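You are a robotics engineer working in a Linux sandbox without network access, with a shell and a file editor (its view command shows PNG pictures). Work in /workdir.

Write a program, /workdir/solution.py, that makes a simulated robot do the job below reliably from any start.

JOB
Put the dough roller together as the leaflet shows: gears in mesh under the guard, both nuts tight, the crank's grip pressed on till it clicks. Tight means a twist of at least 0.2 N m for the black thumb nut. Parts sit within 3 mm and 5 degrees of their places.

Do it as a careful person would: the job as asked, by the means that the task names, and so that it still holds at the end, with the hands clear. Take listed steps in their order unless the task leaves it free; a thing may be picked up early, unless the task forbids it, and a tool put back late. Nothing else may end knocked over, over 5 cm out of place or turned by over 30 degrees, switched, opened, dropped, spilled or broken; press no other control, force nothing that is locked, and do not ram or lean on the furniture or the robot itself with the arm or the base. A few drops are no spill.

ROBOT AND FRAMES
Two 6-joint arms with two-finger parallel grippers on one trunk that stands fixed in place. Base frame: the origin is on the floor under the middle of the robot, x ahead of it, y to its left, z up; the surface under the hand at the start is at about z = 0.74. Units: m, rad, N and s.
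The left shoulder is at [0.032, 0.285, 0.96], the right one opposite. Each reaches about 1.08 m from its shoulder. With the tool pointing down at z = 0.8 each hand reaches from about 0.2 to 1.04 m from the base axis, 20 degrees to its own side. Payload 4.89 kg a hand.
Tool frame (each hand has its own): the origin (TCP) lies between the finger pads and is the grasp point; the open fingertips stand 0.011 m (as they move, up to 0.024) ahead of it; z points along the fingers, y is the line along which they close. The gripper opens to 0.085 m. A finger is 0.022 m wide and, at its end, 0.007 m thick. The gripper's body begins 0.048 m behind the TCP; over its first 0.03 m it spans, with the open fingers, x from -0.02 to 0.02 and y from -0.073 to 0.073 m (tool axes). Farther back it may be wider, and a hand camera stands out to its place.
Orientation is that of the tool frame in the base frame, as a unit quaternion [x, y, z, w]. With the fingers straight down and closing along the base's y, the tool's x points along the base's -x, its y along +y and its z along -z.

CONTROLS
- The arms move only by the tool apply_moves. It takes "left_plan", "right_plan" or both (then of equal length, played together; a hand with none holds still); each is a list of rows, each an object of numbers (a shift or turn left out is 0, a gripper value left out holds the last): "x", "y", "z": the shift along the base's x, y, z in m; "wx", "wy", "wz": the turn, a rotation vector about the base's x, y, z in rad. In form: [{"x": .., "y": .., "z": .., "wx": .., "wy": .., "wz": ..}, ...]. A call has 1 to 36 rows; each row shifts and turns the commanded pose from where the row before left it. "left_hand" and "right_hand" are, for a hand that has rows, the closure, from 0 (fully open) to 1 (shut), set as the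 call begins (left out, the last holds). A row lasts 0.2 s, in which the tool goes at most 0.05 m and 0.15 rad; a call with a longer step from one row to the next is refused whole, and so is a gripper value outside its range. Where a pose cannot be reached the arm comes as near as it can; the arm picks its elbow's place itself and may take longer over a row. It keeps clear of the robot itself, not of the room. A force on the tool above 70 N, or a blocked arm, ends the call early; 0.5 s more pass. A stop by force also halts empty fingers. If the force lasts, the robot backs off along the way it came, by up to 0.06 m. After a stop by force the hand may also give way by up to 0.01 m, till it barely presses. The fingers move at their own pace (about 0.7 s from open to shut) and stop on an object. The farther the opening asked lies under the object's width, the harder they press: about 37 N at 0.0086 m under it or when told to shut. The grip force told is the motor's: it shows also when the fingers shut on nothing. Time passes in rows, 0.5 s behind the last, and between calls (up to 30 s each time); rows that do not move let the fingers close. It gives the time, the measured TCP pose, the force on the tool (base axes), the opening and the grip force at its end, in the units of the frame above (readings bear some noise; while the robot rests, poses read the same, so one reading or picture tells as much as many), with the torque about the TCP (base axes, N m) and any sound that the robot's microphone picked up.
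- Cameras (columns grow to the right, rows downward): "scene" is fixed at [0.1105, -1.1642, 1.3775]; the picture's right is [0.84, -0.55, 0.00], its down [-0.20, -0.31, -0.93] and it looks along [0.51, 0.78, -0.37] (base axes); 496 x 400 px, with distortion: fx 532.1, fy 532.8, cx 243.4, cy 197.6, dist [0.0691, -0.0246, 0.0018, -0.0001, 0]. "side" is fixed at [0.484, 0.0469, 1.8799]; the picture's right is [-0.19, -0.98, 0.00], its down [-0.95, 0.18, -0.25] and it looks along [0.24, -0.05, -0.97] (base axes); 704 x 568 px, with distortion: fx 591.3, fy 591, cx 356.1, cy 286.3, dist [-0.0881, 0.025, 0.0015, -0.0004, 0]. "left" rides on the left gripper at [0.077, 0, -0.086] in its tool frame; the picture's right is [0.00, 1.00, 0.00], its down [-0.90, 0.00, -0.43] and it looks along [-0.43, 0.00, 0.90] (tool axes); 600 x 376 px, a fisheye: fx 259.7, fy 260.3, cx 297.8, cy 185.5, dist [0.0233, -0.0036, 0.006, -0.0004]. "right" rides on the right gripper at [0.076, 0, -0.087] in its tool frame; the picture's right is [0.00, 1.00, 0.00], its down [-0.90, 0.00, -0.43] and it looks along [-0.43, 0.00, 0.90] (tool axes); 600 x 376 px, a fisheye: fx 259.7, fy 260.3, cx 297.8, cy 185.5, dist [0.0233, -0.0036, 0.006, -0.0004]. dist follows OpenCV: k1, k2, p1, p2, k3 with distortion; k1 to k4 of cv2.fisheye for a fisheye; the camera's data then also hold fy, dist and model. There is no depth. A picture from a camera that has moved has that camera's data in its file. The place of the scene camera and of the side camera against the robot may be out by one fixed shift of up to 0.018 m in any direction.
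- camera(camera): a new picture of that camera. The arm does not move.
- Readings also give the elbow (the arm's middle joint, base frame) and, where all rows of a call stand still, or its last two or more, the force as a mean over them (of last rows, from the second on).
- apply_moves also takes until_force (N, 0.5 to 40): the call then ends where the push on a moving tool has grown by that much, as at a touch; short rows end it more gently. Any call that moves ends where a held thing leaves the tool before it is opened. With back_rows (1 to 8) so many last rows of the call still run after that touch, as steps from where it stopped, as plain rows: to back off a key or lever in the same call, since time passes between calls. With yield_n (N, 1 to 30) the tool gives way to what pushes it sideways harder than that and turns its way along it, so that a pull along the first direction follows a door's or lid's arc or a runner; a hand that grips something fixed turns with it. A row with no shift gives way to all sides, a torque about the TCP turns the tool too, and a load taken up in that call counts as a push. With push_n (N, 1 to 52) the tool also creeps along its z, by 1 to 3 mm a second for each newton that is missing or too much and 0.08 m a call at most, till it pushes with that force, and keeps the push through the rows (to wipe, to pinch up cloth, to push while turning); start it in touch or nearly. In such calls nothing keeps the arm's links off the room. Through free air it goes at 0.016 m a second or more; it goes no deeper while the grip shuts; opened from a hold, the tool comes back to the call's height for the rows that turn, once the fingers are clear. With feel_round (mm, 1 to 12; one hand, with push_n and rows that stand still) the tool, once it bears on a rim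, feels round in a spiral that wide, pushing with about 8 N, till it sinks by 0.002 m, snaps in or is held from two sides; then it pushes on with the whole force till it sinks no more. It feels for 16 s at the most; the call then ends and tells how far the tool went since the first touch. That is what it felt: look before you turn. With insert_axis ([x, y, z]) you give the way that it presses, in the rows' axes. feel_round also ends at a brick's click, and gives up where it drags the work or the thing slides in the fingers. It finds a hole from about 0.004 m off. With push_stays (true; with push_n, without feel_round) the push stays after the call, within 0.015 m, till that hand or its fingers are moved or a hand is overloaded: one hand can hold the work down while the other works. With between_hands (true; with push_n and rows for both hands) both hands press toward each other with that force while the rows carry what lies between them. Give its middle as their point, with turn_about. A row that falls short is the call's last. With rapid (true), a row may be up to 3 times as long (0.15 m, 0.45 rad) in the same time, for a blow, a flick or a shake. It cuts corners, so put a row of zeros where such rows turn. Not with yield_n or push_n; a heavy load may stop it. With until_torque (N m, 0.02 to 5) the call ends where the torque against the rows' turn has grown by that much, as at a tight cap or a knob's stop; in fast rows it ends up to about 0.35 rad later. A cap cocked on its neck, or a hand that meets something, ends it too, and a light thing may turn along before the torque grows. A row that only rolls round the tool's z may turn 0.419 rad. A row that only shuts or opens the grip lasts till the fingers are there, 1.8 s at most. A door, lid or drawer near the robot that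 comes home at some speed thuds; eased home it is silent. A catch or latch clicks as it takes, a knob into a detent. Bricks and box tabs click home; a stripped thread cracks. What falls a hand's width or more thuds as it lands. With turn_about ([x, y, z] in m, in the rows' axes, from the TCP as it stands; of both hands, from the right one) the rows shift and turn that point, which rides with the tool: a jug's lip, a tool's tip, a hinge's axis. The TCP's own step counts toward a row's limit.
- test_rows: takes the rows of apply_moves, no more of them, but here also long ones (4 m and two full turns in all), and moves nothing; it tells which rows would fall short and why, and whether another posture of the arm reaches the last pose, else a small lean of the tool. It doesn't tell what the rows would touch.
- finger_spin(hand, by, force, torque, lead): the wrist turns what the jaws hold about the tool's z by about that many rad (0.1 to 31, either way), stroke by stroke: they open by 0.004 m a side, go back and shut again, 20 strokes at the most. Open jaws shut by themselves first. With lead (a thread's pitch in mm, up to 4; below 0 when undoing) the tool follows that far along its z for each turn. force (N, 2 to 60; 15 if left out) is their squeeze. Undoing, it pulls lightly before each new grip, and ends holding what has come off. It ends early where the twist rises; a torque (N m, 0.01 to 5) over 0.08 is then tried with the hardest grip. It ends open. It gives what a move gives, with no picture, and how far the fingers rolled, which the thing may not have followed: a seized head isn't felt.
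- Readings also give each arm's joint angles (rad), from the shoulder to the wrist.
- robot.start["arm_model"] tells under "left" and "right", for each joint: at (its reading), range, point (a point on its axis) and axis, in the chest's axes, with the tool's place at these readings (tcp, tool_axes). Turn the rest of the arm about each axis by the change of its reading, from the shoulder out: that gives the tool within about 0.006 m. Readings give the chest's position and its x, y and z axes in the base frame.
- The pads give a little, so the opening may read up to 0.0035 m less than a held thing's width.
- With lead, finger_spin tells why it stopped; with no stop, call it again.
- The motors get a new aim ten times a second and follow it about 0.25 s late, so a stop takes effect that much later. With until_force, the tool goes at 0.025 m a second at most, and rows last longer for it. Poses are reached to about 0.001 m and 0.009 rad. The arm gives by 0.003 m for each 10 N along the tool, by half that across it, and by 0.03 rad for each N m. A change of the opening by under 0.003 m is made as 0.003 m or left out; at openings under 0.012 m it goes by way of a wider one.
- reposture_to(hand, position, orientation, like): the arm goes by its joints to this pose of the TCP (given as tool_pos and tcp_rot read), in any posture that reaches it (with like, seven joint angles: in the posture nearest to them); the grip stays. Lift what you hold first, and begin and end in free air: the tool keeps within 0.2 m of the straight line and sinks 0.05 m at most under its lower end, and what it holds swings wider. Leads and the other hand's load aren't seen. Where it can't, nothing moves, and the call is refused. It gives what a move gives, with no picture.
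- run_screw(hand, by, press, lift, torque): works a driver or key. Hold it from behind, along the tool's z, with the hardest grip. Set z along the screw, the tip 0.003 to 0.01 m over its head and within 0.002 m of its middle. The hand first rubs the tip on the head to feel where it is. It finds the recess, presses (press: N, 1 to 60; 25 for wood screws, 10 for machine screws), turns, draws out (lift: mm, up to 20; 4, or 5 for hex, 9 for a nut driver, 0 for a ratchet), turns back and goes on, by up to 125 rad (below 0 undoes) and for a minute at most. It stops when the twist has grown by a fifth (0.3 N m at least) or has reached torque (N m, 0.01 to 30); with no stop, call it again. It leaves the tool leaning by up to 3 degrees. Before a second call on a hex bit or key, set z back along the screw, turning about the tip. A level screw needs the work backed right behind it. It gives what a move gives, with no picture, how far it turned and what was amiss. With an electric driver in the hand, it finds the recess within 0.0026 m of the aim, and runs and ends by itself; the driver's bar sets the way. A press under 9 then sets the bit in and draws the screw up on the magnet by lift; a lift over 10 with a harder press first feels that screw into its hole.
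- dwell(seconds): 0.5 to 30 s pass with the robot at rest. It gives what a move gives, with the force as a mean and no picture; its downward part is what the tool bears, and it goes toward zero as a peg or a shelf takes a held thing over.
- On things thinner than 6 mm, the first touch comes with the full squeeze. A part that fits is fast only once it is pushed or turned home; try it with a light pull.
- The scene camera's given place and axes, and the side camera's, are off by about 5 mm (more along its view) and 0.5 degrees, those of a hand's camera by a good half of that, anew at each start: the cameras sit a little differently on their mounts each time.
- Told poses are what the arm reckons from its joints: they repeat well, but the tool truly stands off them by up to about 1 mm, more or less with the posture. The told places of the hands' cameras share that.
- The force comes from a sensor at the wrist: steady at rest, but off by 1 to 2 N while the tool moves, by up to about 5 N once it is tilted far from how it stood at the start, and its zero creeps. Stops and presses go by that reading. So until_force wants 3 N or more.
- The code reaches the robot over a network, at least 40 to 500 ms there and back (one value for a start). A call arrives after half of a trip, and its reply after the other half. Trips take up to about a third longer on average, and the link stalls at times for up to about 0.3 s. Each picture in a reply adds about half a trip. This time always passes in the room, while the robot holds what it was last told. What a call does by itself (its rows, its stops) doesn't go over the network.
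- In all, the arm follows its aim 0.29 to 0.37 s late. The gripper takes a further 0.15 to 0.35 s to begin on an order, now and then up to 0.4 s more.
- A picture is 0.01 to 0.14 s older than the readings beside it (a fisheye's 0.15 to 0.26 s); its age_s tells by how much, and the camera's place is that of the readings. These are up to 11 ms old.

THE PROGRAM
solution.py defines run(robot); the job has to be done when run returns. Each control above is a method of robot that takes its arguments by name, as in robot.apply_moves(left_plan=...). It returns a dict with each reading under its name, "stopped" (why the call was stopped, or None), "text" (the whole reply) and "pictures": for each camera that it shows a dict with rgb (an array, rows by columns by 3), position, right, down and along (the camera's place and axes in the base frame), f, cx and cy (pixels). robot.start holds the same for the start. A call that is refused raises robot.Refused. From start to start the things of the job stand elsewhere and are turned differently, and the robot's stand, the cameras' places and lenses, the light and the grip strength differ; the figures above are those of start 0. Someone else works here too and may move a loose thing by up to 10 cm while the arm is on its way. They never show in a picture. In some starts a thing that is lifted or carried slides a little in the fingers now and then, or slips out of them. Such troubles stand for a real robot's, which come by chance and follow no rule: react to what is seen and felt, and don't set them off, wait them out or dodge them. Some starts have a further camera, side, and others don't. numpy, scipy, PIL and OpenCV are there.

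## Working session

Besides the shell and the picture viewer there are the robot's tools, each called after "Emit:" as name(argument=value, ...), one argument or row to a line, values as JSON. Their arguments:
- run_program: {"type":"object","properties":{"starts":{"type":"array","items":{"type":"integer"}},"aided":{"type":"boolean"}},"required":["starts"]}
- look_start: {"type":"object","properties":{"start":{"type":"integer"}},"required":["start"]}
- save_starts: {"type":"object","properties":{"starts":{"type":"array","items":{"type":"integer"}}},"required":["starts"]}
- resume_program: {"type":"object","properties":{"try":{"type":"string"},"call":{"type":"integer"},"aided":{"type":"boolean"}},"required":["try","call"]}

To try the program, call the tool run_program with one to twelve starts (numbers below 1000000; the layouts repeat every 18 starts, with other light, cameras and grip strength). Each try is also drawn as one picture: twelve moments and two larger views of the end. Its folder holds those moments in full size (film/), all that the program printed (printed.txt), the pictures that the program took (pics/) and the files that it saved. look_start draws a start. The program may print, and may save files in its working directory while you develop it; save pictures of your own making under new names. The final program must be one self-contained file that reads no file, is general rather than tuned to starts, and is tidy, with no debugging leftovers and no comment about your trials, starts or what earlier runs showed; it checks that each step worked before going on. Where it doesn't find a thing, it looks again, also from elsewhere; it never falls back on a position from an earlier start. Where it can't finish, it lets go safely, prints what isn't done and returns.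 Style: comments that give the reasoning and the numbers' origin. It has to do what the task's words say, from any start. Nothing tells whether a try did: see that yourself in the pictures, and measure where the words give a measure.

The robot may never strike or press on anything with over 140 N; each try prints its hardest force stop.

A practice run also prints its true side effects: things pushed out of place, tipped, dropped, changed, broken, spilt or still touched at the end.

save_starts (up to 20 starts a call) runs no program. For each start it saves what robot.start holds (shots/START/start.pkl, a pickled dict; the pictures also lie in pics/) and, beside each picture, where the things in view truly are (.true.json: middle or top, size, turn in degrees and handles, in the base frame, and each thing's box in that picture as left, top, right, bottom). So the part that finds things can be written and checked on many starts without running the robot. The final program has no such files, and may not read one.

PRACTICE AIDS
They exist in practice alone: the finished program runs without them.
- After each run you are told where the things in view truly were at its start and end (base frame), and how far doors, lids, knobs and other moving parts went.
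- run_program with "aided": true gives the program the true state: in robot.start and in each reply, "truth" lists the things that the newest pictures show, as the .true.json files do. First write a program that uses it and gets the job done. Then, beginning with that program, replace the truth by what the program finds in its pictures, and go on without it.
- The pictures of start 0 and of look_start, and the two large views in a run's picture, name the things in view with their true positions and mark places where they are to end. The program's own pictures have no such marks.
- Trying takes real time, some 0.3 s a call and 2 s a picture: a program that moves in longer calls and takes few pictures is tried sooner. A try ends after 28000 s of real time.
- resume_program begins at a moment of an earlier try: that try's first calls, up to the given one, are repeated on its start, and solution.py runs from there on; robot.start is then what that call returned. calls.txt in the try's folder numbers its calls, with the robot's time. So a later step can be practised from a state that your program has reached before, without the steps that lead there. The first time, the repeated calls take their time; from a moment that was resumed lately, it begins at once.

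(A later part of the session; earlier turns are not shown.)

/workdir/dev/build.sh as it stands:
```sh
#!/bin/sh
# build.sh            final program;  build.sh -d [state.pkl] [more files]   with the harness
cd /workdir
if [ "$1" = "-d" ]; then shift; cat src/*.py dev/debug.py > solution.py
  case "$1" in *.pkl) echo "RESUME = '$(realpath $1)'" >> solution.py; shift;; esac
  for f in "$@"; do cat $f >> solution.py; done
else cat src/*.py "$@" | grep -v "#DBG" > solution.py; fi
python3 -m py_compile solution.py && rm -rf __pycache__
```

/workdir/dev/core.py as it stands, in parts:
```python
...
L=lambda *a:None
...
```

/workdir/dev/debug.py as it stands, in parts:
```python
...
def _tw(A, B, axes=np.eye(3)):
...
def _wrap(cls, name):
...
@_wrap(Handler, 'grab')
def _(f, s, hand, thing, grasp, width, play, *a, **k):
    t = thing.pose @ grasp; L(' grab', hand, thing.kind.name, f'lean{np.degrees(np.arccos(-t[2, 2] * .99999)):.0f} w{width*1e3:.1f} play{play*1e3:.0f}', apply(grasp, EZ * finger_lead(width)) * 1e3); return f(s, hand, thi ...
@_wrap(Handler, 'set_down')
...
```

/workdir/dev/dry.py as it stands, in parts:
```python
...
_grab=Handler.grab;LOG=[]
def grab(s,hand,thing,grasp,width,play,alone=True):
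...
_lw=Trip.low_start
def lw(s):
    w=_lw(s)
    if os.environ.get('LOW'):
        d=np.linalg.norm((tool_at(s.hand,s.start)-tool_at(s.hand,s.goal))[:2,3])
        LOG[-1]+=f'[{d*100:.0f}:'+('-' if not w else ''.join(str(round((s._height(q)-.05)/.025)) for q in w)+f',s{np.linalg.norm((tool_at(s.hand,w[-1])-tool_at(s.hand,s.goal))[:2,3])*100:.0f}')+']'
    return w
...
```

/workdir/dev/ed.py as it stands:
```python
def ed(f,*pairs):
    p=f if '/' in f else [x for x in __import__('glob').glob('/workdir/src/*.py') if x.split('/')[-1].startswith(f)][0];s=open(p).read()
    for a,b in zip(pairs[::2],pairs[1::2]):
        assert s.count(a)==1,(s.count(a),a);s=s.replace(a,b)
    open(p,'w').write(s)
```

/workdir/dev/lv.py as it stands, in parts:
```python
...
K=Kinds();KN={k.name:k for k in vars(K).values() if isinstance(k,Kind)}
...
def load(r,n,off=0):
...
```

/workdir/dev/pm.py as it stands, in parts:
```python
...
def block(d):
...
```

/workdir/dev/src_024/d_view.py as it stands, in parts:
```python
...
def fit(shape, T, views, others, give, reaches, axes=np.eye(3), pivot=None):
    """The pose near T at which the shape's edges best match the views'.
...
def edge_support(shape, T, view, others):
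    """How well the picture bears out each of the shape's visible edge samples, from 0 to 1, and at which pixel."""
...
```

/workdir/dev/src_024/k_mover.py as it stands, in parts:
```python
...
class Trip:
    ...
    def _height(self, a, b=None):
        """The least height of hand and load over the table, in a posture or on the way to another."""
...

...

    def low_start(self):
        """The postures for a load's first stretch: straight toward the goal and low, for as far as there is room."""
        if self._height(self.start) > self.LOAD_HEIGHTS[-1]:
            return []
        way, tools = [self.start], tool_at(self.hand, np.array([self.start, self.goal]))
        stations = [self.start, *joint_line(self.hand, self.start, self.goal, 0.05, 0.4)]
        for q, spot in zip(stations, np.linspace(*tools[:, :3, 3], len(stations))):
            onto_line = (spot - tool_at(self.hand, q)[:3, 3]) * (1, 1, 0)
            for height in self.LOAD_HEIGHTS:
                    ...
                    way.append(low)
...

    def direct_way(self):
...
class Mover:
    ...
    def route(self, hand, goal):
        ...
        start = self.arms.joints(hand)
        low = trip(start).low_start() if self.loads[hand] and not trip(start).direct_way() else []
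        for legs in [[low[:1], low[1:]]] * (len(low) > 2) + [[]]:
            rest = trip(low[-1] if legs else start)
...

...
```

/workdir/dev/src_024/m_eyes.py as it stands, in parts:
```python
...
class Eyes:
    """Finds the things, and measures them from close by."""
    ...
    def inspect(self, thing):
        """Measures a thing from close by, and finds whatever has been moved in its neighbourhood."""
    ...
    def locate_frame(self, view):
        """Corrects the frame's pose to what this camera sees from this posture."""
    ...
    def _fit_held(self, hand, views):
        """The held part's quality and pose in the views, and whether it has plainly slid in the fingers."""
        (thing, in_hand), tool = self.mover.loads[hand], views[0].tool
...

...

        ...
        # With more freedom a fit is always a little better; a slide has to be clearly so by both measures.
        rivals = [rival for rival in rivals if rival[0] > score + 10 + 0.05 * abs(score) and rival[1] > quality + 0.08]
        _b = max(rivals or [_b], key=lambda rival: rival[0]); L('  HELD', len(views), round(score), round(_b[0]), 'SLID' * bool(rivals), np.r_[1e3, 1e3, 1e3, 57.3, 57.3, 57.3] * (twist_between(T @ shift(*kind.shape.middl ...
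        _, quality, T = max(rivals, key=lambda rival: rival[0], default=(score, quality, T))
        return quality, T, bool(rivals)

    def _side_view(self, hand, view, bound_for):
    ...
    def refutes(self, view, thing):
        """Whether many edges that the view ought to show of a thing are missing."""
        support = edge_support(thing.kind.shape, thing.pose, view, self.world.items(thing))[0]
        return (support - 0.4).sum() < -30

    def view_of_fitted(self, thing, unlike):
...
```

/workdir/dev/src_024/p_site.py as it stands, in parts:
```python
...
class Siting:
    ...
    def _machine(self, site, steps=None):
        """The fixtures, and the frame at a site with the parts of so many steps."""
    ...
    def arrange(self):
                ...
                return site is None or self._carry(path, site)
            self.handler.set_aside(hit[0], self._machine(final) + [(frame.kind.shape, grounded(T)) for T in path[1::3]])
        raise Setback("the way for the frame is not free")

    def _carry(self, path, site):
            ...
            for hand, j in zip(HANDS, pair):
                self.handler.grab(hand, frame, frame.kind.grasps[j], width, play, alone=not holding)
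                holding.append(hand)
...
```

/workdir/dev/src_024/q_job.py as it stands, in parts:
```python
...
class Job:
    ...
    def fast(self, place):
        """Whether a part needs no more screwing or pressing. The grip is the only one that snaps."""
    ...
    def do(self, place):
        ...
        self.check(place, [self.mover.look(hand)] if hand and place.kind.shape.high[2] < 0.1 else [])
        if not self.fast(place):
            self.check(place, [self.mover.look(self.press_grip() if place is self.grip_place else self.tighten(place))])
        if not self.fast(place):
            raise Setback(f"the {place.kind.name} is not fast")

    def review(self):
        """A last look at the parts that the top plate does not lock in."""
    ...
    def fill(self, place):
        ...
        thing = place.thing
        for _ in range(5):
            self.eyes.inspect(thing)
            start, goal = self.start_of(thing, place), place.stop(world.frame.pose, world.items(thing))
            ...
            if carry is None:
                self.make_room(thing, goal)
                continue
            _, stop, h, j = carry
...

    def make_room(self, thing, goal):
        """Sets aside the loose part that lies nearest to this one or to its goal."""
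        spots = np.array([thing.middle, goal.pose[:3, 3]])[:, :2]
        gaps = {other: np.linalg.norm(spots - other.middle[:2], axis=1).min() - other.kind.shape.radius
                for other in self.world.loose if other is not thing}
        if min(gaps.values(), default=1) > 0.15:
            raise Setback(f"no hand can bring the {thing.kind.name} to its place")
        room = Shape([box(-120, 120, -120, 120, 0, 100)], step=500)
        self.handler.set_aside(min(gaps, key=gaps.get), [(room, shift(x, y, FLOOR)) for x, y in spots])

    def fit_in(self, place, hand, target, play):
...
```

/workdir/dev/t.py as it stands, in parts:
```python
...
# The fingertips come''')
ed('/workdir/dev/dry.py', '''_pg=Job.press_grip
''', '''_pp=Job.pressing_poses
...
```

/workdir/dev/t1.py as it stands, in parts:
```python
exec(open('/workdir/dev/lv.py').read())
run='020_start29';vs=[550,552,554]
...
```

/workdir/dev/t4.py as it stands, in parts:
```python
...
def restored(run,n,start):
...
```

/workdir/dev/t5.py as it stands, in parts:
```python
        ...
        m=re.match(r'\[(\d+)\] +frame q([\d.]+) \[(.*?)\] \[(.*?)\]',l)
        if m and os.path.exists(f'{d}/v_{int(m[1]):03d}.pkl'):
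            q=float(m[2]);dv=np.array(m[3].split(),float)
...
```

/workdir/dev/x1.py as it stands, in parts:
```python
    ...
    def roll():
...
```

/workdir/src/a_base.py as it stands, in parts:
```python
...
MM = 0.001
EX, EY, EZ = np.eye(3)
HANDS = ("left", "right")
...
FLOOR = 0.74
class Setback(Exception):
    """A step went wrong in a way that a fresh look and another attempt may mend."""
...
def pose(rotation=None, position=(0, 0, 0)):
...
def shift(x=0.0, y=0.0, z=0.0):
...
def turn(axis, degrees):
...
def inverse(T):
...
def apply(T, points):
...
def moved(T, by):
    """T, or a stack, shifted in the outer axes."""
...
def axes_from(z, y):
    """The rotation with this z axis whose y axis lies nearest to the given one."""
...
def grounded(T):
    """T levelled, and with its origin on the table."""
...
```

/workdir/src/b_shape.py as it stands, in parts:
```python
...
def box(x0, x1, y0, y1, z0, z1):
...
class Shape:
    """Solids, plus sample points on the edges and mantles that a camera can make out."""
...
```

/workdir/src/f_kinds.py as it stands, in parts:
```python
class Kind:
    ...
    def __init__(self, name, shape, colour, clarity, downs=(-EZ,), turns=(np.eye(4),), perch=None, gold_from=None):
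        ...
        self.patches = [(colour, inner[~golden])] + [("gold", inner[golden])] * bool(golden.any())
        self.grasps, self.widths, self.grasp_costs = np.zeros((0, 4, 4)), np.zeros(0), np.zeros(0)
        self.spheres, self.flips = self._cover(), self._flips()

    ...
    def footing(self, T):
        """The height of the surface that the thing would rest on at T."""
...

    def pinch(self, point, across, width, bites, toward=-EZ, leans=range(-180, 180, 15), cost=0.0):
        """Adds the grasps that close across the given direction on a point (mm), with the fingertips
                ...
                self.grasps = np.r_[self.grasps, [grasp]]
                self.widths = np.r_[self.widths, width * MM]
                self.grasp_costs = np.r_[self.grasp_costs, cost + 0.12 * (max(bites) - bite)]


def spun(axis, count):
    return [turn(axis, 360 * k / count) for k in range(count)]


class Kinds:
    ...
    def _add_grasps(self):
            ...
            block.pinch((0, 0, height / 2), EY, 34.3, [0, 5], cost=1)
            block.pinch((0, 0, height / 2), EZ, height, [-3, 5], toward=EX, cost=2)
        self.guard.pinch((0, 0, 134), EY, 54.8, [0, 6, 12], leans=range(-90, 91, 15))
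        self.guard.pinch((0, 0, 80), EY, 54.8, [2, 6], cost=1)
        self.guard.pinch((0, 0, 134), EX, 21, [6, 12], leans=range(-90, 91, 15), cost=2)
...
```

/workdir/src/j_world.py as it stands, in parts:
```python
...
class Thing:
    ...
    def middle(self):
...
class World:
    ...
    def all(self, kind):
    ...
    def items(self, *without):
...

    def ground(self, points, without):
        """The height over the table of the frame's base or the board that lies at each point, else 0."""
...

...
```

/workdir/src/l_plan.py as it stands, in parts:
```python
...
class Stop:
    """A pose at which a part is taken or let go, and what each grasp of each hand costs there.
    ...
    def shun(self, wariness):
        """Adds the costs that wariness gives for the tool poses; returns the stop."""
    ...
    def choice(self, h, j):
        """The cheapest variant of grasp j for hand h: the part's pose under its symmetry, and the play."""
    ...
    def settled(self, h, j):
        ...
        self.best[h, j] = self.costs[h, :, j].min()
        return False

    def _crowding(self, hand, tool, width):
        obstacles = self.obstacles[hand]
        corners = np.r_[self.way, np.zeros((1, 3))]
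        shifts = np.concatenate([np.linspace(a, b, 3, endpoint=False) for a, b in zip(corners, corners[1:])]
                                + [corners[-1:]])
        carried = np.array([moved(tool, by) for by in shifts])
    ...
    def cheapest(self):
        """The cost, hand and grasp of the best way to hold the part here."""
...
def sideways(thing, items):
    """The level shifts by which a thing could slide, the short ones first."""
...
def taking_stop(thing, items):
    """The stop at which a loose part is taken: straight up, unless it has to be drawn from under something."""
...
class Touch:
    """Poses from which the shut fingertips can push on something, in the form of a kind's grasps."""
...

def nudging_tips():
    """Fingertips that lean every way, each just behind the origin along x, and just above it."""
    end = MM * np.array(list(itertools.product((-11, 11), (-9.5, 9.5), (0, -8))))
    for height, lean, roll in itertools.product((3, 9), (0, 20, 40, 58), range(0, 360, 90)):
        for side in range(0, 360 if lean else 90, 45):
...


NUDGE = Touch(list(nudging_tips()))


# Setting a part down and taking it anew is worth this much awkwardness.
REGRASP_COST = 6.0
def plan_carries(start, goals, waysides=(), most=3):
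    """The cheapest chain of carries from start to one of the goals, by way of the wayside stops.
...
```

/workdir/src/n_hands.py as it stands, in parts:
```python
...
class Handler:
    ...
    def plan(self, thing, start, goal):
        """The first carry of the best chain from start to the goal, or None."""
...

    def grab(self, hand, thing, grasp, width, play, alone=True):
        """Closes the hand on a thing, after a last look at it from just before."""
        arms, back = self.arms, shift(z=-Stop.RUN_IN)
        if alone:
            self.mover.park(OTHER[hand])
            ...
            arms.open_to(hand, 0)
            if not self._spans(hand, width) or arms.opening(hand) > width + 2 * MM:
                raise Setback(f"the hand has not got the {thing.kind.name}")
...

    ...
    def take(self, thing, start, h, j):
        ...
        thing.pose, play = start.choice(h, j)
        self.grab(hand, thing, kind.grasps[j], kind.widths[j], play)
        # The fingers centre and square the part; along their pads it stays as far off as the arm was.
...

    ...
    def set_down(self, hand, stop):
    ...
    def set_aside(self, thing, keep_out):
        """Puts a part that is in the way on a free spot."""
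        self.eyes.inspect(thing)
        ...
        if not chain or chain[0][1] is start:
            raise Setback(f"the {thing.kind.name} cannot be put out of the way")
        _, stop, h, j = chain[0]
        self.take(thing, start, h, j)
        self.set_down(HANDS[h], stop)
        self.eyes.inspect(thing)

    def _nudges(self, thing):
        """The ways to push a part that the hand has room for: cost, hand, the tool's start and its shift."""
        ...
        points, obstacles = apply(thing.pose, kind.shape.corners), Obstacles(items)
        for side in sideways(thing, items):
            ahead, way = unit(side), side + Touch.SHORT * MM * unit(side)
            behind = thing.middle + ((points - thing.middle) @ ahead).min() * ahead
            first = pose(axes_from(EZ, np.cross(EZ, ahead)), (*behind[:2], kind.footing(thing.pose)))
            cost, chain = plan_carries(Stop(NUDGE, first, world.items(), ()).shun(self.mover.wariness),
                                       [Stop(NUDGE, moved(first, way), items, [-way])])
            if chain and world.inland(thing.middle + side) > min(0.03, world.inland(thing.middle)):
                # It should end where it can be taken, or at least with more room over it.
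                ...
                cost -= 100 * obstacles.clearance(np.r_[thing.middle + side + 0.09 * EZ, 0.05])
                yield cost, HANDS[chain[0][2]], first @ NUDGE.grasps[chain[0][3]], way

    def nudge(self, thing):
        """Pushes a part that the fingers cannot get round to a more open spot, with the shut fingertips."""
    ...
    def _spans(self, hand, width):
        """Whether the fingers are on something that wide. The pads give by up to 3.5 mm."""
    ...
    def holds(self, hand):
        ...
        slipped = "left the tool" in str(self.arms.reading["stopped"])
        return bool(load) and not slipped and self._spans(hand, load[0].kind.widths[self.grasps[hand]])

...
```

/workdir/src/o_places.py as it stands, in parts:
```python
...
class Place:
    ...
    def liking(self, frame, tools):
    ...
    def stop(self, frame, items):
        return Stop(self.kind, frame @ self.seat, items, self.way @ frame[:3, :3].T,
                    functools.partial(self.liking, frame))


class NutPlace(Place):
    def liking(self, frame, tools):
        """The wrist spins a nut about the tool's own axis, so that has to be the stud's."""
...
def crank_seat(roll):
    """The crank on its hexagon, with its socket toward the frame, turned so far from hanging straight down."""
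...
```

```bash
cd /workdir/dev; cat > t7.py <<'EOF'
import glob,re,collections,numpy as np
R=collections.defaultdict(list)
for d in sorted(glob.glob('/workdir/runs/02[14]_*')):
    k=None
    for line in open(d+'/log.txt'):
        m=re.match(r'\[\d+\]  grab \w+ (.*) lean',line)
        if m:k=m[1]
        m=re.match(r'\[\d+\]   HELD 1 .*\] (\S+) (\S+)$',line)
        if m:R[k].append((float(m[1]),float(m[2])))
for k,v in R.items():
    v=np.array(v);print(k,len(v),np.percentile(v[:,0],[2,10,50]).round(2),'<.75',(v[:,0]<.75).mean().round(2),'<.6',(v[:,0]<.6).mean().round(2),'rival',(v[:,1]>v[:,0]+.08).mean().round(2))
EOF
python3 t7.py; grep -n "" ../runs/024_start42/log.txt | sed -n '/\[525\]/,/\[560\]/p' | cut -c1-210 | grep -v "TEXT\|  \. " | head -50
```

```text
drive roller 42 [0.54 0.91 1.08] <.75 0.07 <.6 0.07 rival 0.05
bronze block 85 [1.03 1.14 1.27] <.75 0.0 <.6 0.0 rival 0.04
top roller 41 [0.52 0.92 1.25] <.75 0.1 <.6 0.07 rival 0.0
keeper 88 [0.77 0.87 1.06] <.75 0.01 <.6 0.0 rival 0.07
guard 53 [0.72 0.85 1.23] <.75 0.04 <.6 0.0 rival 0.08
top plate 45 [0.68 0.74 0.96] <.75 0.11 <.6 0.0 rival 0.0
thumb nut 79 [0.72 0.85 0.98] <.75 0.04 <.6 0.0 rival 0.05
dough table 87 [0.97 1.07 1.26] <.75 0.01 <.6 0.01 rival 0.06
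crank 56 [0.53 0.59 0.8 ] <.75 0.36 <.6 0.11 rival 0.09
crank grip 61 [0.67 0.81 0.95] <.75 0.05 <.6 0.02 rival 0.02
373:[525]   measure thumb nut [523, 525] True q0.99 lead43 [-0.55  0.05  0.16] [ 0.37  0.85 -0.11]
374:[525]   found [-0.21  0.01 -0.05] [ -3.07  -0.04 -74.95]
375:[525]  grab right thumb nut lean2 w25.9 play9 [0.  0.  4.7]
377:[529]   measure thumb nut [529] True q1.01 lead49 [ 2.12  0.08 -0.07] [ 0.31  0.42 -0.07]
382:[536]   frame q1.20 [ 0.25 -1.44  0.25] [ 0.01 -0.   -0.17]
383:[536]   HELD 1 109 116  [ 1.16  0.03 -1.36 -0.05 -2.05 -0.  ] 0.76 0.85
384:[536]   held q0.76 [-1.38  0.18 -0.35] [-0.02 -0.82  0.  ]
385:[539]   settle 3 [ 0.14  0.96 -0.1 ] [ 0.05  0.25 -0.22]
387:[541]   frame q1.22 [-0.13  0.26  0.29] [ 0.01  0.01 -0.03]
388:[541]   HELD 1 107 114  [ 2.27 -0.   -2.52 -0.01  3.4  -0.  ] 0.71 0.81
389:[541]   held q0.71 [-0.13 -0.   -0.1 ] [-0.  -0.2  0. ]
390:[544]   settle 3 [-0.13 -0.06 -0.37] [0.08 0.32 0.26]
392:[545]   enter [0. 0. 0. 0.] 5.8
395:[546]   screw [1.73 0.26 3.87]
397:[549]   frame q1.24 [-0.32 -0.32 -0.58] [-0.01 -0.03  0.04]
398:[549]   fitted thumb nut q0.04 [ 0.25 -0.25  0.15] [0.16 0.03 0.  ] seat [ 82.25 -20.25 175.05]
399:[553]   frame q1.26 [-0.11  1.04 -0.1 ] [ 0.   -0.    0.01]
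400:[553]   fitted thumb nut q0.09 [ 0.41  0.56 -0.04] [-0.66  0.07  0.  ] seat [ 82.41 -19.44 174.86]
401:[555]   frame q1.33 [-0.02 -0.39  0.12] [-0.    0.   -0.04]
402:[555]   fitted thumb nut q0.21 [ 0.45 -0.26 -0.1 ] [ 0.56  0.03 -0.  ] seat [ 82.45 -20.26 174.8 ]
403:[557]   frame q1.02 [ 0.05  0.77 -0.14] [ 0.   -0.    0.03]
404:[557]   fitted thumb nut q0.01 [-0.55 -0.05  0.08] [ 0.18 -0.02 -0.  ] seat [ 81.45 -20.05 174.98]
405:[559]   frame q1.29 [-0.43  0.07  0.  ] [-0.01  0.    0.03]
406:[559]   fitted thumb nut q0.01 [0.33 0.06 0.12] [-0.01  0.04  0.  ] seat [ 82.33 -19.94 175.02]
407:[559] SETBACK the thumb nut does not sit at its place < do check >
408:[563]   measure frame [561, 563] True q1.24 lead30 [0.09 0.39 0.09] [0.   0.03 0.06]
409:[563] FIND AGAIN thumb nut
410:[573]   measure thumb nut [571, 573] True q0.79 lead28 [ 0.04 -0.14 -0.06] [-0.14 -0.43  0.25]
411:[573]   found [  36.68  138.75 -162.76] [-54.59  84.39 -76.74]
412:[573] STEP do thumb nut at the gears' end t=1806.4 cpu344
413:[573] FIND AGAIN thumb nut
414:[583]   measure thumb nut [581, 583] True q0.86 lead24 [ 0.02 -0.01  0.21] [ 0.04  0.14 -0.26]
415:[583]   found [0.22 0.29 0.34] [23.76 -6.51 -1.56]
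416:[583]  grab left thumb nut lean10 w25.9 play9 [2.5 0.  9.7]
418:[586]   measure thumb nut [586] True q0.84 lead54 [ 0.55 -0.28 -0.75] [-0.47 -1.45  0.63]
423:[590]  set_down left [542.8  280.   752.95]
424:[592]   HELD 1 94 95  [-0.34  0.01  0.53 -0.    0.11 -0.01] 0.85 0.86
425:[592]   held q0.85 [0.27 0.   0.19] [-0.   -0.41 -0.12]
430:[601]   measure thumb nut [599, 601] True q0.86 lead65 [-0.49  7.34 -0.03] [ 0.   -0.    0.81]
431:[601]  grab left thumb nut lean60 w25.9 play9 [-0.   0.   9.7]
433:[604]   measure thumb nut [604] True q1.05 lead93 [ 1.07 -0.01 -0.02] [-0.    0.01  0.49]
438:[608]  set_down left [ 530. -200.  740.]
440:[609] SETBACK stopped in row 24 (left hand): the held thing left the tool; the commanded pose is now the measured one < do fill set_down go >
442:[614]   measure frame [612, 614] True q1.17 lead30 [0.04 0.02 0.02] [ 0.05 -0.04  0.02]
443:[614] FIND AGAIN crank grip
444:[624]   measure crank grip [622, 624] True q1.13 lead51 [ 0.2  -0.1  -0.05] [ 0.   -0.   -0.17]
445:[624]   found [-16.09  11.33  -0.  ] [ 0.   -0.   -1.65]
446:[624] FIND AGAIN thumb nut
447:[634]   measure thumb nut [632, 634] True q0.94 lead14 [-0.08  0.14 -0.11] [ 0.87 -0.44 -0.03]
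448:[634]   found [-21.61 149.98 -25.17] [-29.12 -37.18  14.66]
```

```bash
cd /workdir/dev; cat > e2.py <<'EOF'
from ed import ed
ed('m_', '''"""The held part's quality and pose in the views, and whether it has plainly slid in the fingers."""''',
'''"""The held part's quality and pose in the views, and whether it may have slid in the fingers."""''',
'''        rivals = [rival for rival in rivals if rival[0] > score + 10 + 0.05 * abs(score) and rival[1] > quality + 0.08]
        _b = max(rivals or [_b], key=lambda rival: rival[0]); L('  HELD', len(views), round(score), round(_b[0]), 'SLID' * bool(rivals),''',
'''        better = [rival for rival in rivals if rival[1] > quality + 0.08]
        plain = [rival for rival in better if rival[0] > score + 10 + 0.05 * abs(score)]
        _b = max(plain or better or [_b], key=lambda rival: rival[0]); L('  HELD', len(views), round(score), round(_b[0]), 'SLID' * bool(plain) or 'doubt' * bool(better),''',
'''        _, quality, T = max(rivals, key=lambda rival: rival[0], default=(score, quality, T))
        return quality, T, bool(rivals)
''', '''        _, quality, T = max(plain, key=lambda rival: rival[0], default=(score, quality, T))
        return quality, T, bool(better)
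''', '''        """Whether many edges that the view ought to show of a thing are missing."""
        support = edge_support(thing.kind.shape, thing.pose, view, self.world.items(thing))[0]
        return (support - 0.4).sum() < -30
''', '''        """Whether many edges that the view ought to show of a thing are missing, even some millimetres off."""
        shape, others = thing.kind.shape, self.world.items(thing)
        T = fit(shape, thing.pose, [view], others, (2, 2, 2, 1, 1, 1), (4, 3, 2, 1))
        return (edge_support(shape, T, view, others)[0] - 0.4).sum() < -30
''')
ed('q_', '''        if not self.fast(place):
            raise Setback(f"the {place.kind.name} is not fast")
''', '''        if not self.fast(place):
            if place.kind is self.kinds.nut:
                # So many turns would have taken it home: it is cocked or upside down, and has to come off.
                place.thing.seat, place.thing.fallen = None, True
            raise Setback(f"the {place.kind.name} is not fast")
''', '''        for _ in range(5):
            self.eyes.inspect(thing)''', '''        for _ in range(7):
            self.eyes.inspect(thing)''', '''                self.make_room(thing, goal)
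''', '''                self.make_room(thing, place)
''', '''    def make_room(self, thing, goal):
        """Sets aside the loose part that lies nearest to this one or to its goal."""
        spots = np.array([thing.middle, goal.pose[:3, 3]])[:, :2]
        gaps = {other: np.linalg.norm(spots - other.middle[:2], axis=1).min() - other.kind.shape.radius
                for other in self.world.loose if other is not thing}
        if min(gaps.values(), default=1) > 0.15:
            raise Setback(f"no hand can bring the {thing.kind.name} to its place")
        room = Shape([box(-120, 120, -120, 120, 0, 100)], step=500)
        self.handler.set_aside(min(gaps, key=gaps.get), [(room, shift(x, y, FLOOR)) for x, y in spots])
''', '''    def make_room(self, thing, place):
        """Sets aside a loose part that bars this one's way to its place. If there is none, or none
        that can be set aside, the part itself is pushed to a more open spot."""
        world, frame = self.world, self.world.frame.pose
        spots = np.array([thing.middle, (frame @ place.seat)[:3, 3]])[:, :2]
        gaps = {other: np.linalg.norm(spots - other.middle[:2], axis=1).min() - other.kind.shape.radius
                for other in world.loose if other is not thing}
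        near = [other for other in sorted(gaps, key=gaps.get) if gaps[other] < 0.2]
        room = Shape([box(-120, 120, -120, 120, 0, 100)], step=500)
        for count, other in enumerate(near, 1):
            items = world.items(thing, *near[:count])
            if self.handler.plan(thing, taking_stop(thing, items), place.stop(frame, items)):
                if self.handler.set_aside(other, [(room, shift(x, y, FLOOR)) for x, y in spots]):
                    return
                break
        self.handler.nudge(thing)
''')
ed('n_', '''        """Puts a part that is in the way on a free spot."""''', '''        """Puts a part that is in the way on a free spot; tells whether there was one that it could be taken to."""''',
'''            raise Setback(f"the {thing.kind.name} cannot be put out of the way")
        _, stop, h, j = chain[0]
        self.take(thing, start, h, j)
        self.set_down(HANDS[h], stop)
        self.eyes.inspect(thing)
''', '''            return False
        _, stop, h, j = chain[0]
        self.take(thing, start, h, j)
        self.set_down(HANDS[h], stop)
        self.eyes.inspect(thing)
        return True
''')
ed('p_', '''            self.handler.set_aside(hit[0], self._machine(final) + [(frame.kind.shape, grounded(T)) for T in path[1::3]])
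''', '''            keep_out = self._machine(final) + [(frame.kind.shape, grounded(T)) for T in path[1::3]]
            if not self.handler.set_aside(hit[0], keep_out):
                break
''')
EOF
python3 e2.py; cat > t6.py <<'EOF'
exec(open('/workdir/dev/t4.py').read().split("if __name__")[0])
import time
r,J=restored('024_start45',130,45)
W=J.world;t=[x for x in W.things if x.fallen][0];F=W.frame.pose
print(inverse(F)@t.pose)
s=taking_stop(t,W.items(t));c,h,j=s.cheapest();print(c,h,j,t.kind.grasps[j],t.kind.widths[j])
t0=time.time()
for c,h,tool,way in J.handler._nudges(t): print(round(c,2),h,(inverse(F)@tool)[:3,2],(inverse(F)@tool)[:3,3]*1e3,way@F[:3,:3]*1e3)
print(time.time()-t0)
EOF
python3 t6.py
cat > t7.py <<'EOF'
exec(open('/workdir/dev/lv.py').read())
import re
for d in sorted(glob.glob('/workdir/runs/02[14]_*')):
    r=d.split('/')[-1];lines=open(d+'/log.txt').read().split('\n');out=[]
    for a,b in zip(lines,lines[1:]):
        m=re.match(r'\[(\d+)\]   crank roll (\S+)',a)
        if not m: continue
        v,W=load(r,int(m[1])) if os.path.exists(f'{d}/v_{int(m[1]):03d}.pkl') else (None,None)
        if v is None or not v.load or v.load[0].kind is not K.grip: continue
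        E=Eyes(None,W,None)
        try:E.locate_frame(v)
        except Setback: continue
        t=W.all(K.crank)[0];t.pose=W.frame.pose@crank_seat(float(m[2]));o=W.items(t)
        T=fit(t.kind.shape,t.pose,[v],o,(2,2,2,1,1,1),(4,3,2,1))
        out.append((int(m[1]),round((edge_support(t.kind.shape,t.pose,v,o)[0]-.4).sum()),round((edge_support(t.kind.shape,T,v,o)[0]-.4).sum())))
    print(r,out)
EOF
python3 t7.py
```

```text
[[ 0.31  0.68  0.66  0.02]
 [ 0.25  0.61 -0.75  0.06]
 [-0.92  0.4   0.02  0.03]
 [ 0.    0.    0.    1.  ]]
inf 0 0 [[ 0.    1.    0.    0.  ]
 [ 0.5   0.   -0.87  0.02]
 [-0.87  0.   -0.5   0.04]
 [ 0.    0.    0.    1.  ]] 0.0209
18.22 left [ 0.34  0.04 -0.94] [16.9  83.42 48.76] [  3.62 -29.78   0.01]
17.33 left [ 0.2  -0.27 -0.94] [ 4.49 77.1  49.29] [ 18.03 -23.98  -0.01]
17.23 left [ 0.04 -0.34 -0.94] [24.21 91.99 49.26] [  6.64 -54.6    0.02]
17.91 left [ 0.08 -0.64 -0.77] [70.42 63.52 47.34] [-54.6   -6.64   0.08]
18.85 left [ 0.24 -0.6  -0.77] [41.29 97.17 48.33] [-21.55 -50.6    0.06]
2.023313522338867
021_start29 [(549, 27, 31), (552, 26, 29)]
021_start30 []
021_start36 [(543, -77, -77)]
021_start37 [(508, -7, 11), (528, -9, 25)]
021_start38 [(730, -2, 36)]
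021_start39 [(546, 4, 14), (557, 2, 28)]
021_start40 [(526, -10, 42), (544, -13, 50), (554, -16, 51), (565, 10, 47)]
021_start41 [(636, 8, 17), (640, -6, 6)]
024_start42 []
024_start43 [(518, -31, 22), (547, 20, 35), (549, 25, 38)]
024_start45 []
024_start46 [(501, -15, 35), (519, 5, 31)]
024_start48 [(600, 17, 20), (604, 12, 12)]
024_start49 [(539, 13, 19)]
024_start50 [(507, 21, 25), (517, 25, 27)]
024_start53 [(547, 40, 73), (551, 37, 64), (569, 26, 93), (580, 44, 95), (592, 20, 99)]
024_start54 [(580, 12, 12)]
024_start56 [(531, 5, 25), (535, 7, 32), (544, -3, 26)]
```

```bash
cd /workdir/dev; cat > e2.py <<'EOF'
from ed import ed
ed('f_', '''        self.grasps, self.widths, self.grasp_costs = np.zeros((0, 4, 4)), np.zeros(0), np.zeros(0)
''', '''        # For each grasp, the part's width between the pads as they touch it and once they have shut on it.
        self.grasps, (self.widths, self.spans, self.grasp_costs) = np.zeros((0, 4, 4)), np.zeros((3, 0))
''', '''leans=range(-180, 180, 15), cost=0.0):''', '''leans=range(-180, 180, 15), cost=0.0, span=None):''',
'''                self.widths = np.r_[self.widths, width * MM]
''', '''                self.widths, self.spans = np.r_[self.widths, width * MM], np.r_[self.spans, (span or width) * MM]
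''', '''

def spun(axis, count):''', '''
    def pinch_askew(self):
        """Adds grasps across a block's corners, for one that has fallen where the hand cannot be set
        square to it. It turns between the pads, so these only serve to take it to a free spot."""
        size = np.ptp(self.shape.corners, axis=0) / MM
        for axis, angle in itertools.product(np.r_[np.eye(3), -np.eye(3)], (30, 60, 120, 150)):
            across = apply(turn(axis, angle), np.roll(axis, 1))
            self.pinch(self.shape.middle / MM, across, round(np.abs(across) @ size), [2], axis, range(-60, 61, 20),
                       cost=10, span=size.min())


def spun(axis, count):''', '''toward=EX, cost=2)
        self.guard''', '''toward=EX, cost=2)
            block.pinch_askew()
        self.guard''')
ed('n_', '''    def grab(self, hand, thing, grasp, width, play, alone=True):
        """Closes the hand on a thing, after a last look at it from just before."""
        arms, back = self.arms, shift(z=-Stop.RUN_IN)
''', '''    def grab(self, hand, thing, j, play, alone=True):
        """Closes the hand on a thing with its grasp j, after a last look at it from just before."""
        arms, back = self.arms, shift(z=-Stop.RUN_IN)
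        grasp, width = thing.kind.grasps[j], thing.kind.widths[j]
''', '''            if not self._spans(hand, width) or''', '''            if not self._spans(hand, thing.kind.spans[j]) or''',
'''        self.grab(hand, thing, kind.grasps[j], kind.widths[j], play)''', '''        self.grab(hand, thing, j, play)''',
'''load[0].kind.widths[self.grasps[hand]])''', '''load[0].kind.spans[self.grasps[hand]])''',
'''            first = pose(axes_from(EZ, np.cross(EZ, ahead)), (*behind[:2], kind.footing(thing.pose)))
            cost, chain = plan_carries(Stop(NUDGE, first, world.items(), ()).shun(self.mover.wariness),
                                       [Stop(NUDGE, moved(first, way), items, [-way])])
''', '''            first = pose(axes_from(EZ, np.cross(EZ, ahead)), (*behind[:2], points[:, 2].min()))
            cost, chain = plan_carries(Stop(tips, first, world.items(), ()).shun(self.mover.wariness),
                                       [Stop(tips, moved(first, way), items, [-way])])
''', '''first @ NUDGE.grasps[''', '''first @ tips.grasps[''',
'''        for side in sideways(thing, items):
            ahead,''', '''        tips = Touch(list(nudging_tips(np.ptp(points[:, 2]) / MM)))
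        for side in sideways(thing, items):
            ahead,''')
ed('l_', '''def nudging_tips():
    """Fingertips that lean every way, each just behind the origin along x, and just above it."""''', '''def nudging_tips(tall):
    """Fingertips that lean every way, just behind a thing that begins at the origin, along x, and is so tall (mm)."""''',
'''itertools.product((3, 9), (0,''', '''itertools.product((3, 0.35 * tall, 0.7 * tall), (0,''', '''

NUDGE = Touch(list(nudging_tips()))
''', '')
ed('p_', '''self.handler.grab(hand, frame, frame.kind.grasps[j], width, play, alone=not holding)''', '''self.handler.grab(hand, frame, j, play, alone=not holding)''')
ed('o_', '''        return Stop(self.kind, frame @ self.seat, items, self.way @ frame[:3, :3].T,
                    functools.partial(self.liking, frame))
''', '''        askew = np.where(self.kind.spans < self.kind.widths, np.inf, 0)
        return Stop(self.kind, frame @ self.seat, items, self.way @ frame[:3, :3].T,
                    lambda tools: self.liking(frame, tools) + askew)
''')
ed('/workdir/dev/debug.py', '''def _(f, s, hand, thing, grasp, width, play, *a, **k):
    t = thing.pose @ grasp;''', '''def _(f, s, hand, thing, j, play, *a, **k):
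    grasp, width = thing.kind.grasps[j], thing.kind.widths[j]
    t = thing.pose @ grasp;''', '''return f(s, hand, thing, grasp, width, play, *a, **k)''', '''return f(s, hand, thing, j, play, *a, **k)
@_wrap(Handler, 'nudge')
def _(f, s, thing):
    T = thing.pose; F = s.world.frame.pose; L('NUDGE', thing.kind.name, apply(inverse(F), thing.middle) * 1e3); f(s, thing); L('  nudged', _tw(T, thing.pose, F[:3, :3]))''')
EOF
python3 e2.py; grep -n "grab" dry.py; cat >> t6.py <<'EOF'
print(len(t.kind.grasps))
p=J.places[1];t0=time.time()
c=J.handler.plan(t,taking_stop(t,W.items(t)),p.stop(F,W.items(t)));print(c,time.time()-t0)
if c: print(c[0].way,c[1].pose,(inverse(F)@c[0].choice(*c[2:])[0]@t.kind.grasps[c[3]]))
EOF
python3 t6.py
```

```text
30:_grab=Handler.grab;LOG=[]
31:def grab(s,hand,thing,grasp,width,play,alone=True):
32:    s.arms.robot.stopw=width;_grab(s,hand,thing,grasp,width,play,alone)
34:Handler.grab=grab
[[ 0.31  0.68  0.66  0.02]
 [ 0.25  0.61 -0.75  0.06]
 [-0.92  0.4   0.02  0.03]
 [ 0.    0.    0.    1.  ]]
11.411019 0 364 [[ 0.34  0.    0.94 -0.02]
 [ 0.47  0.87 -0.17  0.  ]
 [-0.81  0.5   0.3   0.01]
 [ 0.    0.    0.    1.  ]] 0.047
16.49 left [-0. -0. -1.] [25.14 84.43 61.47] [  3.62 -29.78   0.01]
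16.69 left [ 0.2  -0.27 -0.94] [ 4.51 77.1  63.8 ] [ 18.03 -23.98  -0.01]
8.62 left [-0.12 -0.84 -0.53] [57.25 31.12 58.12] [-18.03  23.98   0.01]
8.82 left [ 0.04 -0.34 -0.94] [69.84 56.11 63.72] [-29.78  -3.62   0.05]
16.14 left [-0.05 -0.34 -0.94] [63.51 75.32 63.72] [-23.98 -18.03   0.05]
16.77 left [ 0.13 -0.32 -0.94] [44.59 91.72 63.22] [-11.75 -27.6    0.03]
16.84 left [ 0.04 -0.34 -0.94] [24.23 92.   63.77] [  6.64 -54.6    0.02]
4.56 left [ 0.1  -0.84 -0.53] [32.95 20.25 59.43] [-6.64 54.6  -0.02]
4.73 left [-0.12 -0.84 -0.53] [57.25 31.12 58.12] [-33.05  43.96   0.02]
15.49 left [ 0.04 -0.34 -0.94] [69.84 56.11 63.72] [-54.6   -6.64   0.08]
16.84 left [-0.05 -0.34 -0.94] [63.51 75.32 63.72] [-43.96 -33.05   0.08]
16.85 left [ 0.13 -0.32 -0.94] [44.57 91.66 63.74] [-21.55 -50.6    0.06]
3.6098387241363525
696
(<__main__.Stop object at 0x7eff29c334a0>, <__main__.Stop object at 0x7eff29c31be0>, np.int64(0), np.int64(364)) 4.5722222328186035
[[-0.02 -0.01  0.04]
 [-0.02 -0.01  0.  ]] [[ 0.   -0.5   0.87  0.55]
 [ 0.    0.87  0.5  -0.05]
 [-1.    0.    0.    0.75]
 [ 0.    0.    0.    1.  ]] [[-0.11  0.92  0.37  0.02]
 [ 0.98  0.15 -0.09  0.04]
 [-0.14  0.35 -0.92  0.05]
 [ 0.    0.    0.    1.  ]]
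```

```bash
cd /workdir/dev; cat > e2.py <<'EOF'
from ed import ed
ed('k_', '''        low = trip(start).low_start() if self.loads[hand] and not trip(start).direct_way() else []
''', '''        low = trip(start).low_start(self.world.off_frame) if self.loads[hand] and not trip(start).direct_way() else []
''', '''    def low_start(self):
        """The postures for a load's first stretch: straight toward the goal and low, for as far as there is room."""
''', '''    def low_start(self, off_frame):
        """The postures for a load's first stretch: straight toward the goal and low, for as far as there is room.
        One that has to rise anyway does so before it is over the frame, out of which it would be hard to get."""
''', '''        for q, spot in zip(stations, np.linspace(*tools[:, :3, 3], len(stations))):
''', '''        spots = np.linspace(*tools[:, :3, 3], len(stations))
        if self._height(self.goal) > self.LOAD_HEIGHTS[-1]:
            spots = itertools.takewhile(lambda spot: off_frame(spot) > 0.06, spots)
        for q, spot in zip(stations, spots):
''')
ed('j_', '''    def ground(self, points, without):''', '''    def off_frame(self, point):
        """The level distance of a point from the frame's base."""
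        middle, half = self.frame.kind.shape.boxes[0]
        return np.linalg.norm(np.maximum(np.abs(apply(inverse(self.frame.pose), point) - middle) - half, 0)[:2])

    def ground(self, points, without):''')
ed('/workdir/dev/dry.py', '''def grab(s,hand,thing,grasp,width,play,alone=True):
    s.arms.robot.stopw=width;_grab(s,hand,thing,grasp,width,play,alone)''', '''def grab(s,hand,thing,j,play,alone=True):
    grasp,width=thing.kind.grasps[j],thing.kind.widths[j]
    s.arms.robot.stopw=width;_grab(s,hand,thing,j,play,alone)''')
EOF
python3 e2.py; (python3 dry.py 0 1 2 3 4 5 6 7 8 > dry_a.txt 2>&1 & python3 dry.py 9 10 11 12 13 14 15 16 17 > dry_b.txt 2>&1; wait); grep -cE "FAIL|NOHOLD|NOSIDE|Error" dry_a.txt dry_b.txt; tail -n 4 dry_a.txt | cut -c1-400; cd ..; dev/build.sh -d runs/024_start45/s_130.pkl
```

```text
dry_a.txt:1
dry_b.txt:1
  File "n_hands", line 120, in set_down
  File "k_mover", line 181, in go
  File "k_mover", line 162, in route
TypeError: lw() takes 1 positional argument but 2 were given
```

```bash
cd /workdir/dev; grep -n "lw" dry.py; sed -i 's/def lw(s):/def lw(s,*a):/; s/_lw(s)/_lw(s,*a)/' dry.py; grep -n "lw" dry.py; (python3 dry.py 0 1 2 3 4 5 6 7 8 > dry_a.txt 2>&1 & python3 dry.py 9 10 11 12 13 14 15 16 17 > dry_b.txt 2>&1; wait); grep -cE "FAIL|NOHOLD|NOSIDE|Error" dry_a.txt dry_b.txt; tail -n 4 dry_a.txt | cut -c1-400
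```

```text
46:_lw=Trip.low_start
47:def lw(s):
48:    w=_lw(s)
53:Trip.low_start=lw
46:_lw=Trip.low_start
47:def lw(s,*a):
48:    w=_lw(s,*a)
53:Trip.low_start=lw
dry_a.txt:0
dry_b.txt:0
5 285 100 782s cpu25 fra:l10 fra:r10 rol:l8>8 blo:l0>0 blo:r0>0 rol:l8>8 kee:r0>0 kee:r15>15 gua:r45>45 pla:r0>0 nut:l0>0 nut:l0>0 tab:r0>0 tab:r0>0 cra:l45(s99,26)>45 gri:l4(s69,32)>30 hold[-30.   0. 204.]0 push:l0
6 314 108 887s cpu23 fra:l10 fra:r30 rol:l8>8 blo:r0>0 blo:l15>15 rol:l8>8 kee:r0>0 kee:r15>15 gua:r15>15 gua:l0>0 pla:r0>0 nut:l0>0 nut:l0>0 tab:r0>0 tab:r15>15 tab:r0>0 cra:r60(s95,26)>30 gri:r11(s87,32)>15 hold[-30.   0. 204.]0 push:r0
7 278 98 777s cpu25 rol:l8>8 blo:l0>0 blo:r0>0 rol:l8>8 kee:l0>0 kee:l15>15 gua:l0>0 pla:r30>30 nut:l0>0 nut:l0>0 tab:l15>15 tab:r0>0 cra:l0>0 cra:l45(s71,26)>45 gri:l4(s88,26)>30 hold[-30.   0. 204.]0 push:l0
8 283 98 793s cpu24 rol:l8>8 blo:l0>0 blo:r0>0 rol:l8>8 kee:r0>0 kee:r0>0 gua:l0>0 pla:r0>0 nut:l0>0 nut:l15>15 nut:l0>0 tab:l0>0 tab:r0>0 cra:l45(s70,26)>45 gri:l4(s66,32)>30 hold[ 45.   0. 206.]12 push:r0
```

```bash
cd /workdir; cat > dev/stop.py <<'EOF'
class _Enough(Exception): pass
STOP_AT = None
@_wrap(Job, 'do')
def _(f, s, place):
    if STOP_AT is not None and s.places.index(place) >= STOP_AT: raise Setback('enough')
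    return f(s, place)
@_wrap(Job, 'persist')
def _(f, s, step, *a):
    if STOP_AT is not None and a and s.places.index(a[0]) >= STOP_AT: raise Setback('enough')
    return f(s, step, *a)
EOF
echo "STOP_AT = 2" > dev/x1.py; dev/build.sh -d runs/024_start45/s_130.pkl dev/stop.py dev/x1.py; sed -n 125,135p runs/024_start45/calls.txt | cut -c1-150
```

```text
125 359.5 s apply_moves
126 359.6 s camera
127 371.4 s apply_moves
128 371.4 s camera
129 378.4 s apply_moves
130 378.5 s camera
131 398.3 s apply_moves
132 398.4 s camera
133 403.4 s apply_moves
134 403.4 s camera
135 407.6 s apply_moves
```

Emit:
resume_program(
  try="024_start45",
  call=130,
)

```text
start 45: the program ran to its end; ended at 5429 s after 1416 calls; force stops 0; side effects: dr bearing0 on the floor; picture: runs/025_start45/film.png
truly, at the start (base frame, m): blue roller frame middle [0.768, 0.033, 0.833], turned 83.0 degrees; long drive roller middle [0.789, 0.362, 0.769], turned 52.0 degrees; short top roller middle [0.856, 0.334, 0.769], turned 54.0 degrees; top plate middle [0.694, -0.231, 0.76], turned -94.0 degrees; red gear guard middle [0.568, -0.144, 0.813], turned -65.0 degrees; bronze bearing block middle [0.594, -0.005, 0.758], turned 109.0 degrees; black keeper block middle [0.913, -0.442, 0.753], turned -59.0 degrees; white dough table middle [0.794, -0.201, 0.798], turned -90.0 degrees; bronze bearing block middle [0.948, -0.152, 0.758], turned 89.0 degrees; black keeper block middle [0.708, -0.495, 0.753], turned -144.0 degrees; white dough table middle [0.846, -0.356, 0.798], turned 3.0 degrees; roller crank middle [0.611, 0.243, 0.76], turned -91.0 degrees; black thumb nut middle [0.538, 0.214, 0.747], turned -163.0 degrees; black thumb nut middle [0.613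, 0.051, 0.747], turned -166.0 degrees; walnut crank grip middle [0.555, 0.42, 0.751], turned -93.0 degrees; beech parts board middle [0.691, -0.276, 0.754], turned -94.0 degrees
truly, at the end (base frame, m): blue roller frame middle [0.768, 0.033, 0.833], turned 83.0 degrees; long drive roller middle [0.765, 0.014, 0.838], turned -7.0 degrees; short top roller middle [0.856, 0.334, 0.769], turned 111.0 degrees; top plate middle [0.694, -0.231, 0.76], turned -94.0 degrees; red gear guard middle [0.568, -0.144, 0.813], turned -65.0 degrees; bronze bearing block middle [0.232, -1.026, 0.01], turned 113.0 degrees; black keeper block middle [0.913, -0.442, 0.753], turned -59.0 degrees; white dough table middle [0.794, -0.201, 0.798], turned -90.0 degrees; bronze bearing block middle [0.948, -0.152, 0.758], turned 89.0 degrees; black keeper block middle [0.708, -0.495, 0.753], turned -144.0 degrees; white dough table middle [0.846, -0.356, 0.798], turned 3.0 degrees; roller crank middle [0.611, 0.243, 0.76], turned -91.0 degrees; black thumb nut middle [0.538, 0.214, 0.747], turned -163.0 degrees; black thumb nut middle [0.613, 0.051, 0.747], turned -166.0 degrees; walnut crank grip middle [0.555, 0.42, 0.751], turned -93.0 degrees
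Stopped: the bronze block is nowhere to be seen. Not done: bronze block at the gears' end, bronze block at the crank's end, top roller, keeper at the gears' end, keeper at the crank's end, guard, top plate, thumb nut at the gears' end, thumb nut at the crank's end, dough table, dough table, crank, crank's grip.
calls 1546 setbacks ['the bronze block has slipped', 'the bronze block is nowhere to be seen', 'the bronze block is nowhere to be seen', 'the bronze block is nowhere to be seen', 'the bronze block is nowhere to be seen', 'the bronze block is nowhere to be seen', 'the bronze block is nowhere to be seen', 'the bronze block is nowhere to be seen', 'the bronze block is nowhere to be seen', 'the bronze block is nowhere to be seen']
```

```bash
cd /workdir; head -40 runs/025_start45/log.txt | cut -c1-220; ls runs/025_start45 | head -40
```

```text
[130] STEP <lambda>  t=378.5 cpu1
[130] STEP <lambda> bronze block at the gears' end t=378.5 cpu1
[130] FIND AGAIN bronze block
[141]   measure bronze block [139, 141] False q0.18 lead0 [0. 0. 0.] [0. 0. 0.]
[145]   measure bronze block [143, 145] True q1.14 lead36 [ 0.16 -0.16 -0.34] [ 1.21 -0.28 -0.49]
[145]   found [ 0.14 -0.65  0.23] [-0.53  0.61  0.16]
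[145]  grab left bronze block lean22 w47.0 play4 [ 1.88 -0.34 18.29]
[147]    . apply 5 {'left_hand': 0.3529411764705883} t=471.6 F[-0.1 -0.2  0.5] M[ 0.01 -0.03  0.  ] w55.1  
[150]   measure bronze block [150] True q1.00 lead69 [-0.92  0.1   1.05] [-0.06 -0.15 -0.23]
[151]    . apply 3 {'until_force': 7.0} t=482.7 F[-2.3 -0.5  1.6] M[ 0.01 -0.35 -0.1 ] w55.1  
[152]    . apply 11 {'until_force': 7.0} t=485.6 F[-2.4 -0.3  1.8] M[-0.07 -0.31 -0.12] w55.1  
[153]    . apply 5 {'left_hand': 1.0} t=487.7 F[-2.6 -0.6  2.1] M[-0.04 -0.34 -0.11] w47.9  
[154]    . apply 8 {'until_force': 20} t=490.0 F[-1.3 -0.3  0.4] M[-0.03 -0.18 -0.05] w47.5  
[155]    . apply 11 {'until_force': 20} t=493.0 F[-1.8 -0.7 -0.1] M[ 0.03 -0.26 -0.06] w47.5  
[155]  set_down left [554.67 -48.85 750.45]
[157]   HELD 1 296 300  [-0.63  0.01  0.84  0.06 -0.18 -0.06] 1.28 1.27
[157]   held q1.28 [-0.51  0.08  0.33] [-0.28  0.43  0.93]
[158]    . apply 3 {'until_force': 7.0} t=500.8 F[-0.6  1.7  1.6] M[-0.27  0.02 -0.06] w47.5  
[159]    . apply 22 {'until_force': 5.0} t=505.5 F[1.1 1.2 3.6] M[-0.19  0.25 -0.04] w34.9 stopped in row 22 (left hand): the held thing left the tool; the commanded pose is now the measured one 
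[159] SETBACK the bronze block has slipped < do fill set_down >
[161]    . apply 5 {'left_hand': 0.0} t=511.8 F[0.4 1.9 2.5] M[-0.29  0.14 -0.11] w85.3  thud, thud
[164]   measure frame [162, 164] True q1.02 lead0 [-0.18 -0.03 -0.  ] [-0.05 -0.01  0.08]
[164] STEP <lambda> bronze block at the gears' end t=517.6 cpu46
[164] FIND AGAIN bronze block
[263] SETBACK the bronze block is nowhere to be seen < do fill inspect find_again >
[267]   measure frame [265, 267] True q1.15 lead0 [ 0.73 -0.44  0.08] [-0.04 -0.04  0.  ]
[267] FIND AGAIN bronze block
[365] STEP <lambda> bronze block at the gears' end t=1180.4 cpu180
[365] FIND AGAIN bronze block
[375]   measure bronze block [373, 375] False q0.41 lead0 [0. 0. 0.] [0. 0. 0.]
[380]   measure bronze block [378, 380] False q0.14 lead0 [0. 0. 0.] [0. 0. 0.]
[473] SETBACK the bronze block is nowhere to be seen < do fill inspect find_again >
[477]   measure frame [475, 477] True q1.15 lead0 [ 0.1  -0.3  -0.06] [ 0.    0.03 -0.01]
[477] FIND AGAIN bronze block
[575] STEP <lambda> bronze block at the gears' end t=1933.7 cpu354
[575] FIND AGAIN bronze block
[586]   measure bronze block [584, 586] False q0.20 lead0 [0. 0. 0.] [0. 0. 0.]
[591]   measure bronze block [589, 591] False q0.45 lead0 [0. 0. 0.] [0. 0. 0.]
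[601]   measure bronze block [599, 601] False q0.01 lead0 [0. 0. 0.] [0. 0. 0.]
[687] SETBACK the bronze block is nowhere to be seen < do fill inspect find_again >
calls.txt
film
film.png
log.txt
o_1014_m.jpg
o_1019_m.jpg
o_1029_m.jpg
o_1033_m.jpg
o_1123_m.jpg
o_1134_m.jpg
o_1231_m.jpg
o_1333_m.jpg
o_1344_m.jpg
o_141_m.jpg
o_1441_m.jpg
o_1452_m.jpg
o_145_m.jpg
o_150_m.jpg
o_157_h.jpg
o_164_m.jpg
o_267_m.jpg
o_375_m.jpg
o_380_m.jpg
o_477_m.jpg
o_586_m.jpg
o_591_m.jpg
o_601_m.jpg
o_691_m.jpg
o_708_m.jpg
o_803_m.jpg
o_808_m.jpg
o_905_m.jpg
pics
printed.txt
s_1003.pkl
s_1123.pkl
s_1231.pkl
s_130.pkl
s_1333.pkl
s_1441.pkl
```

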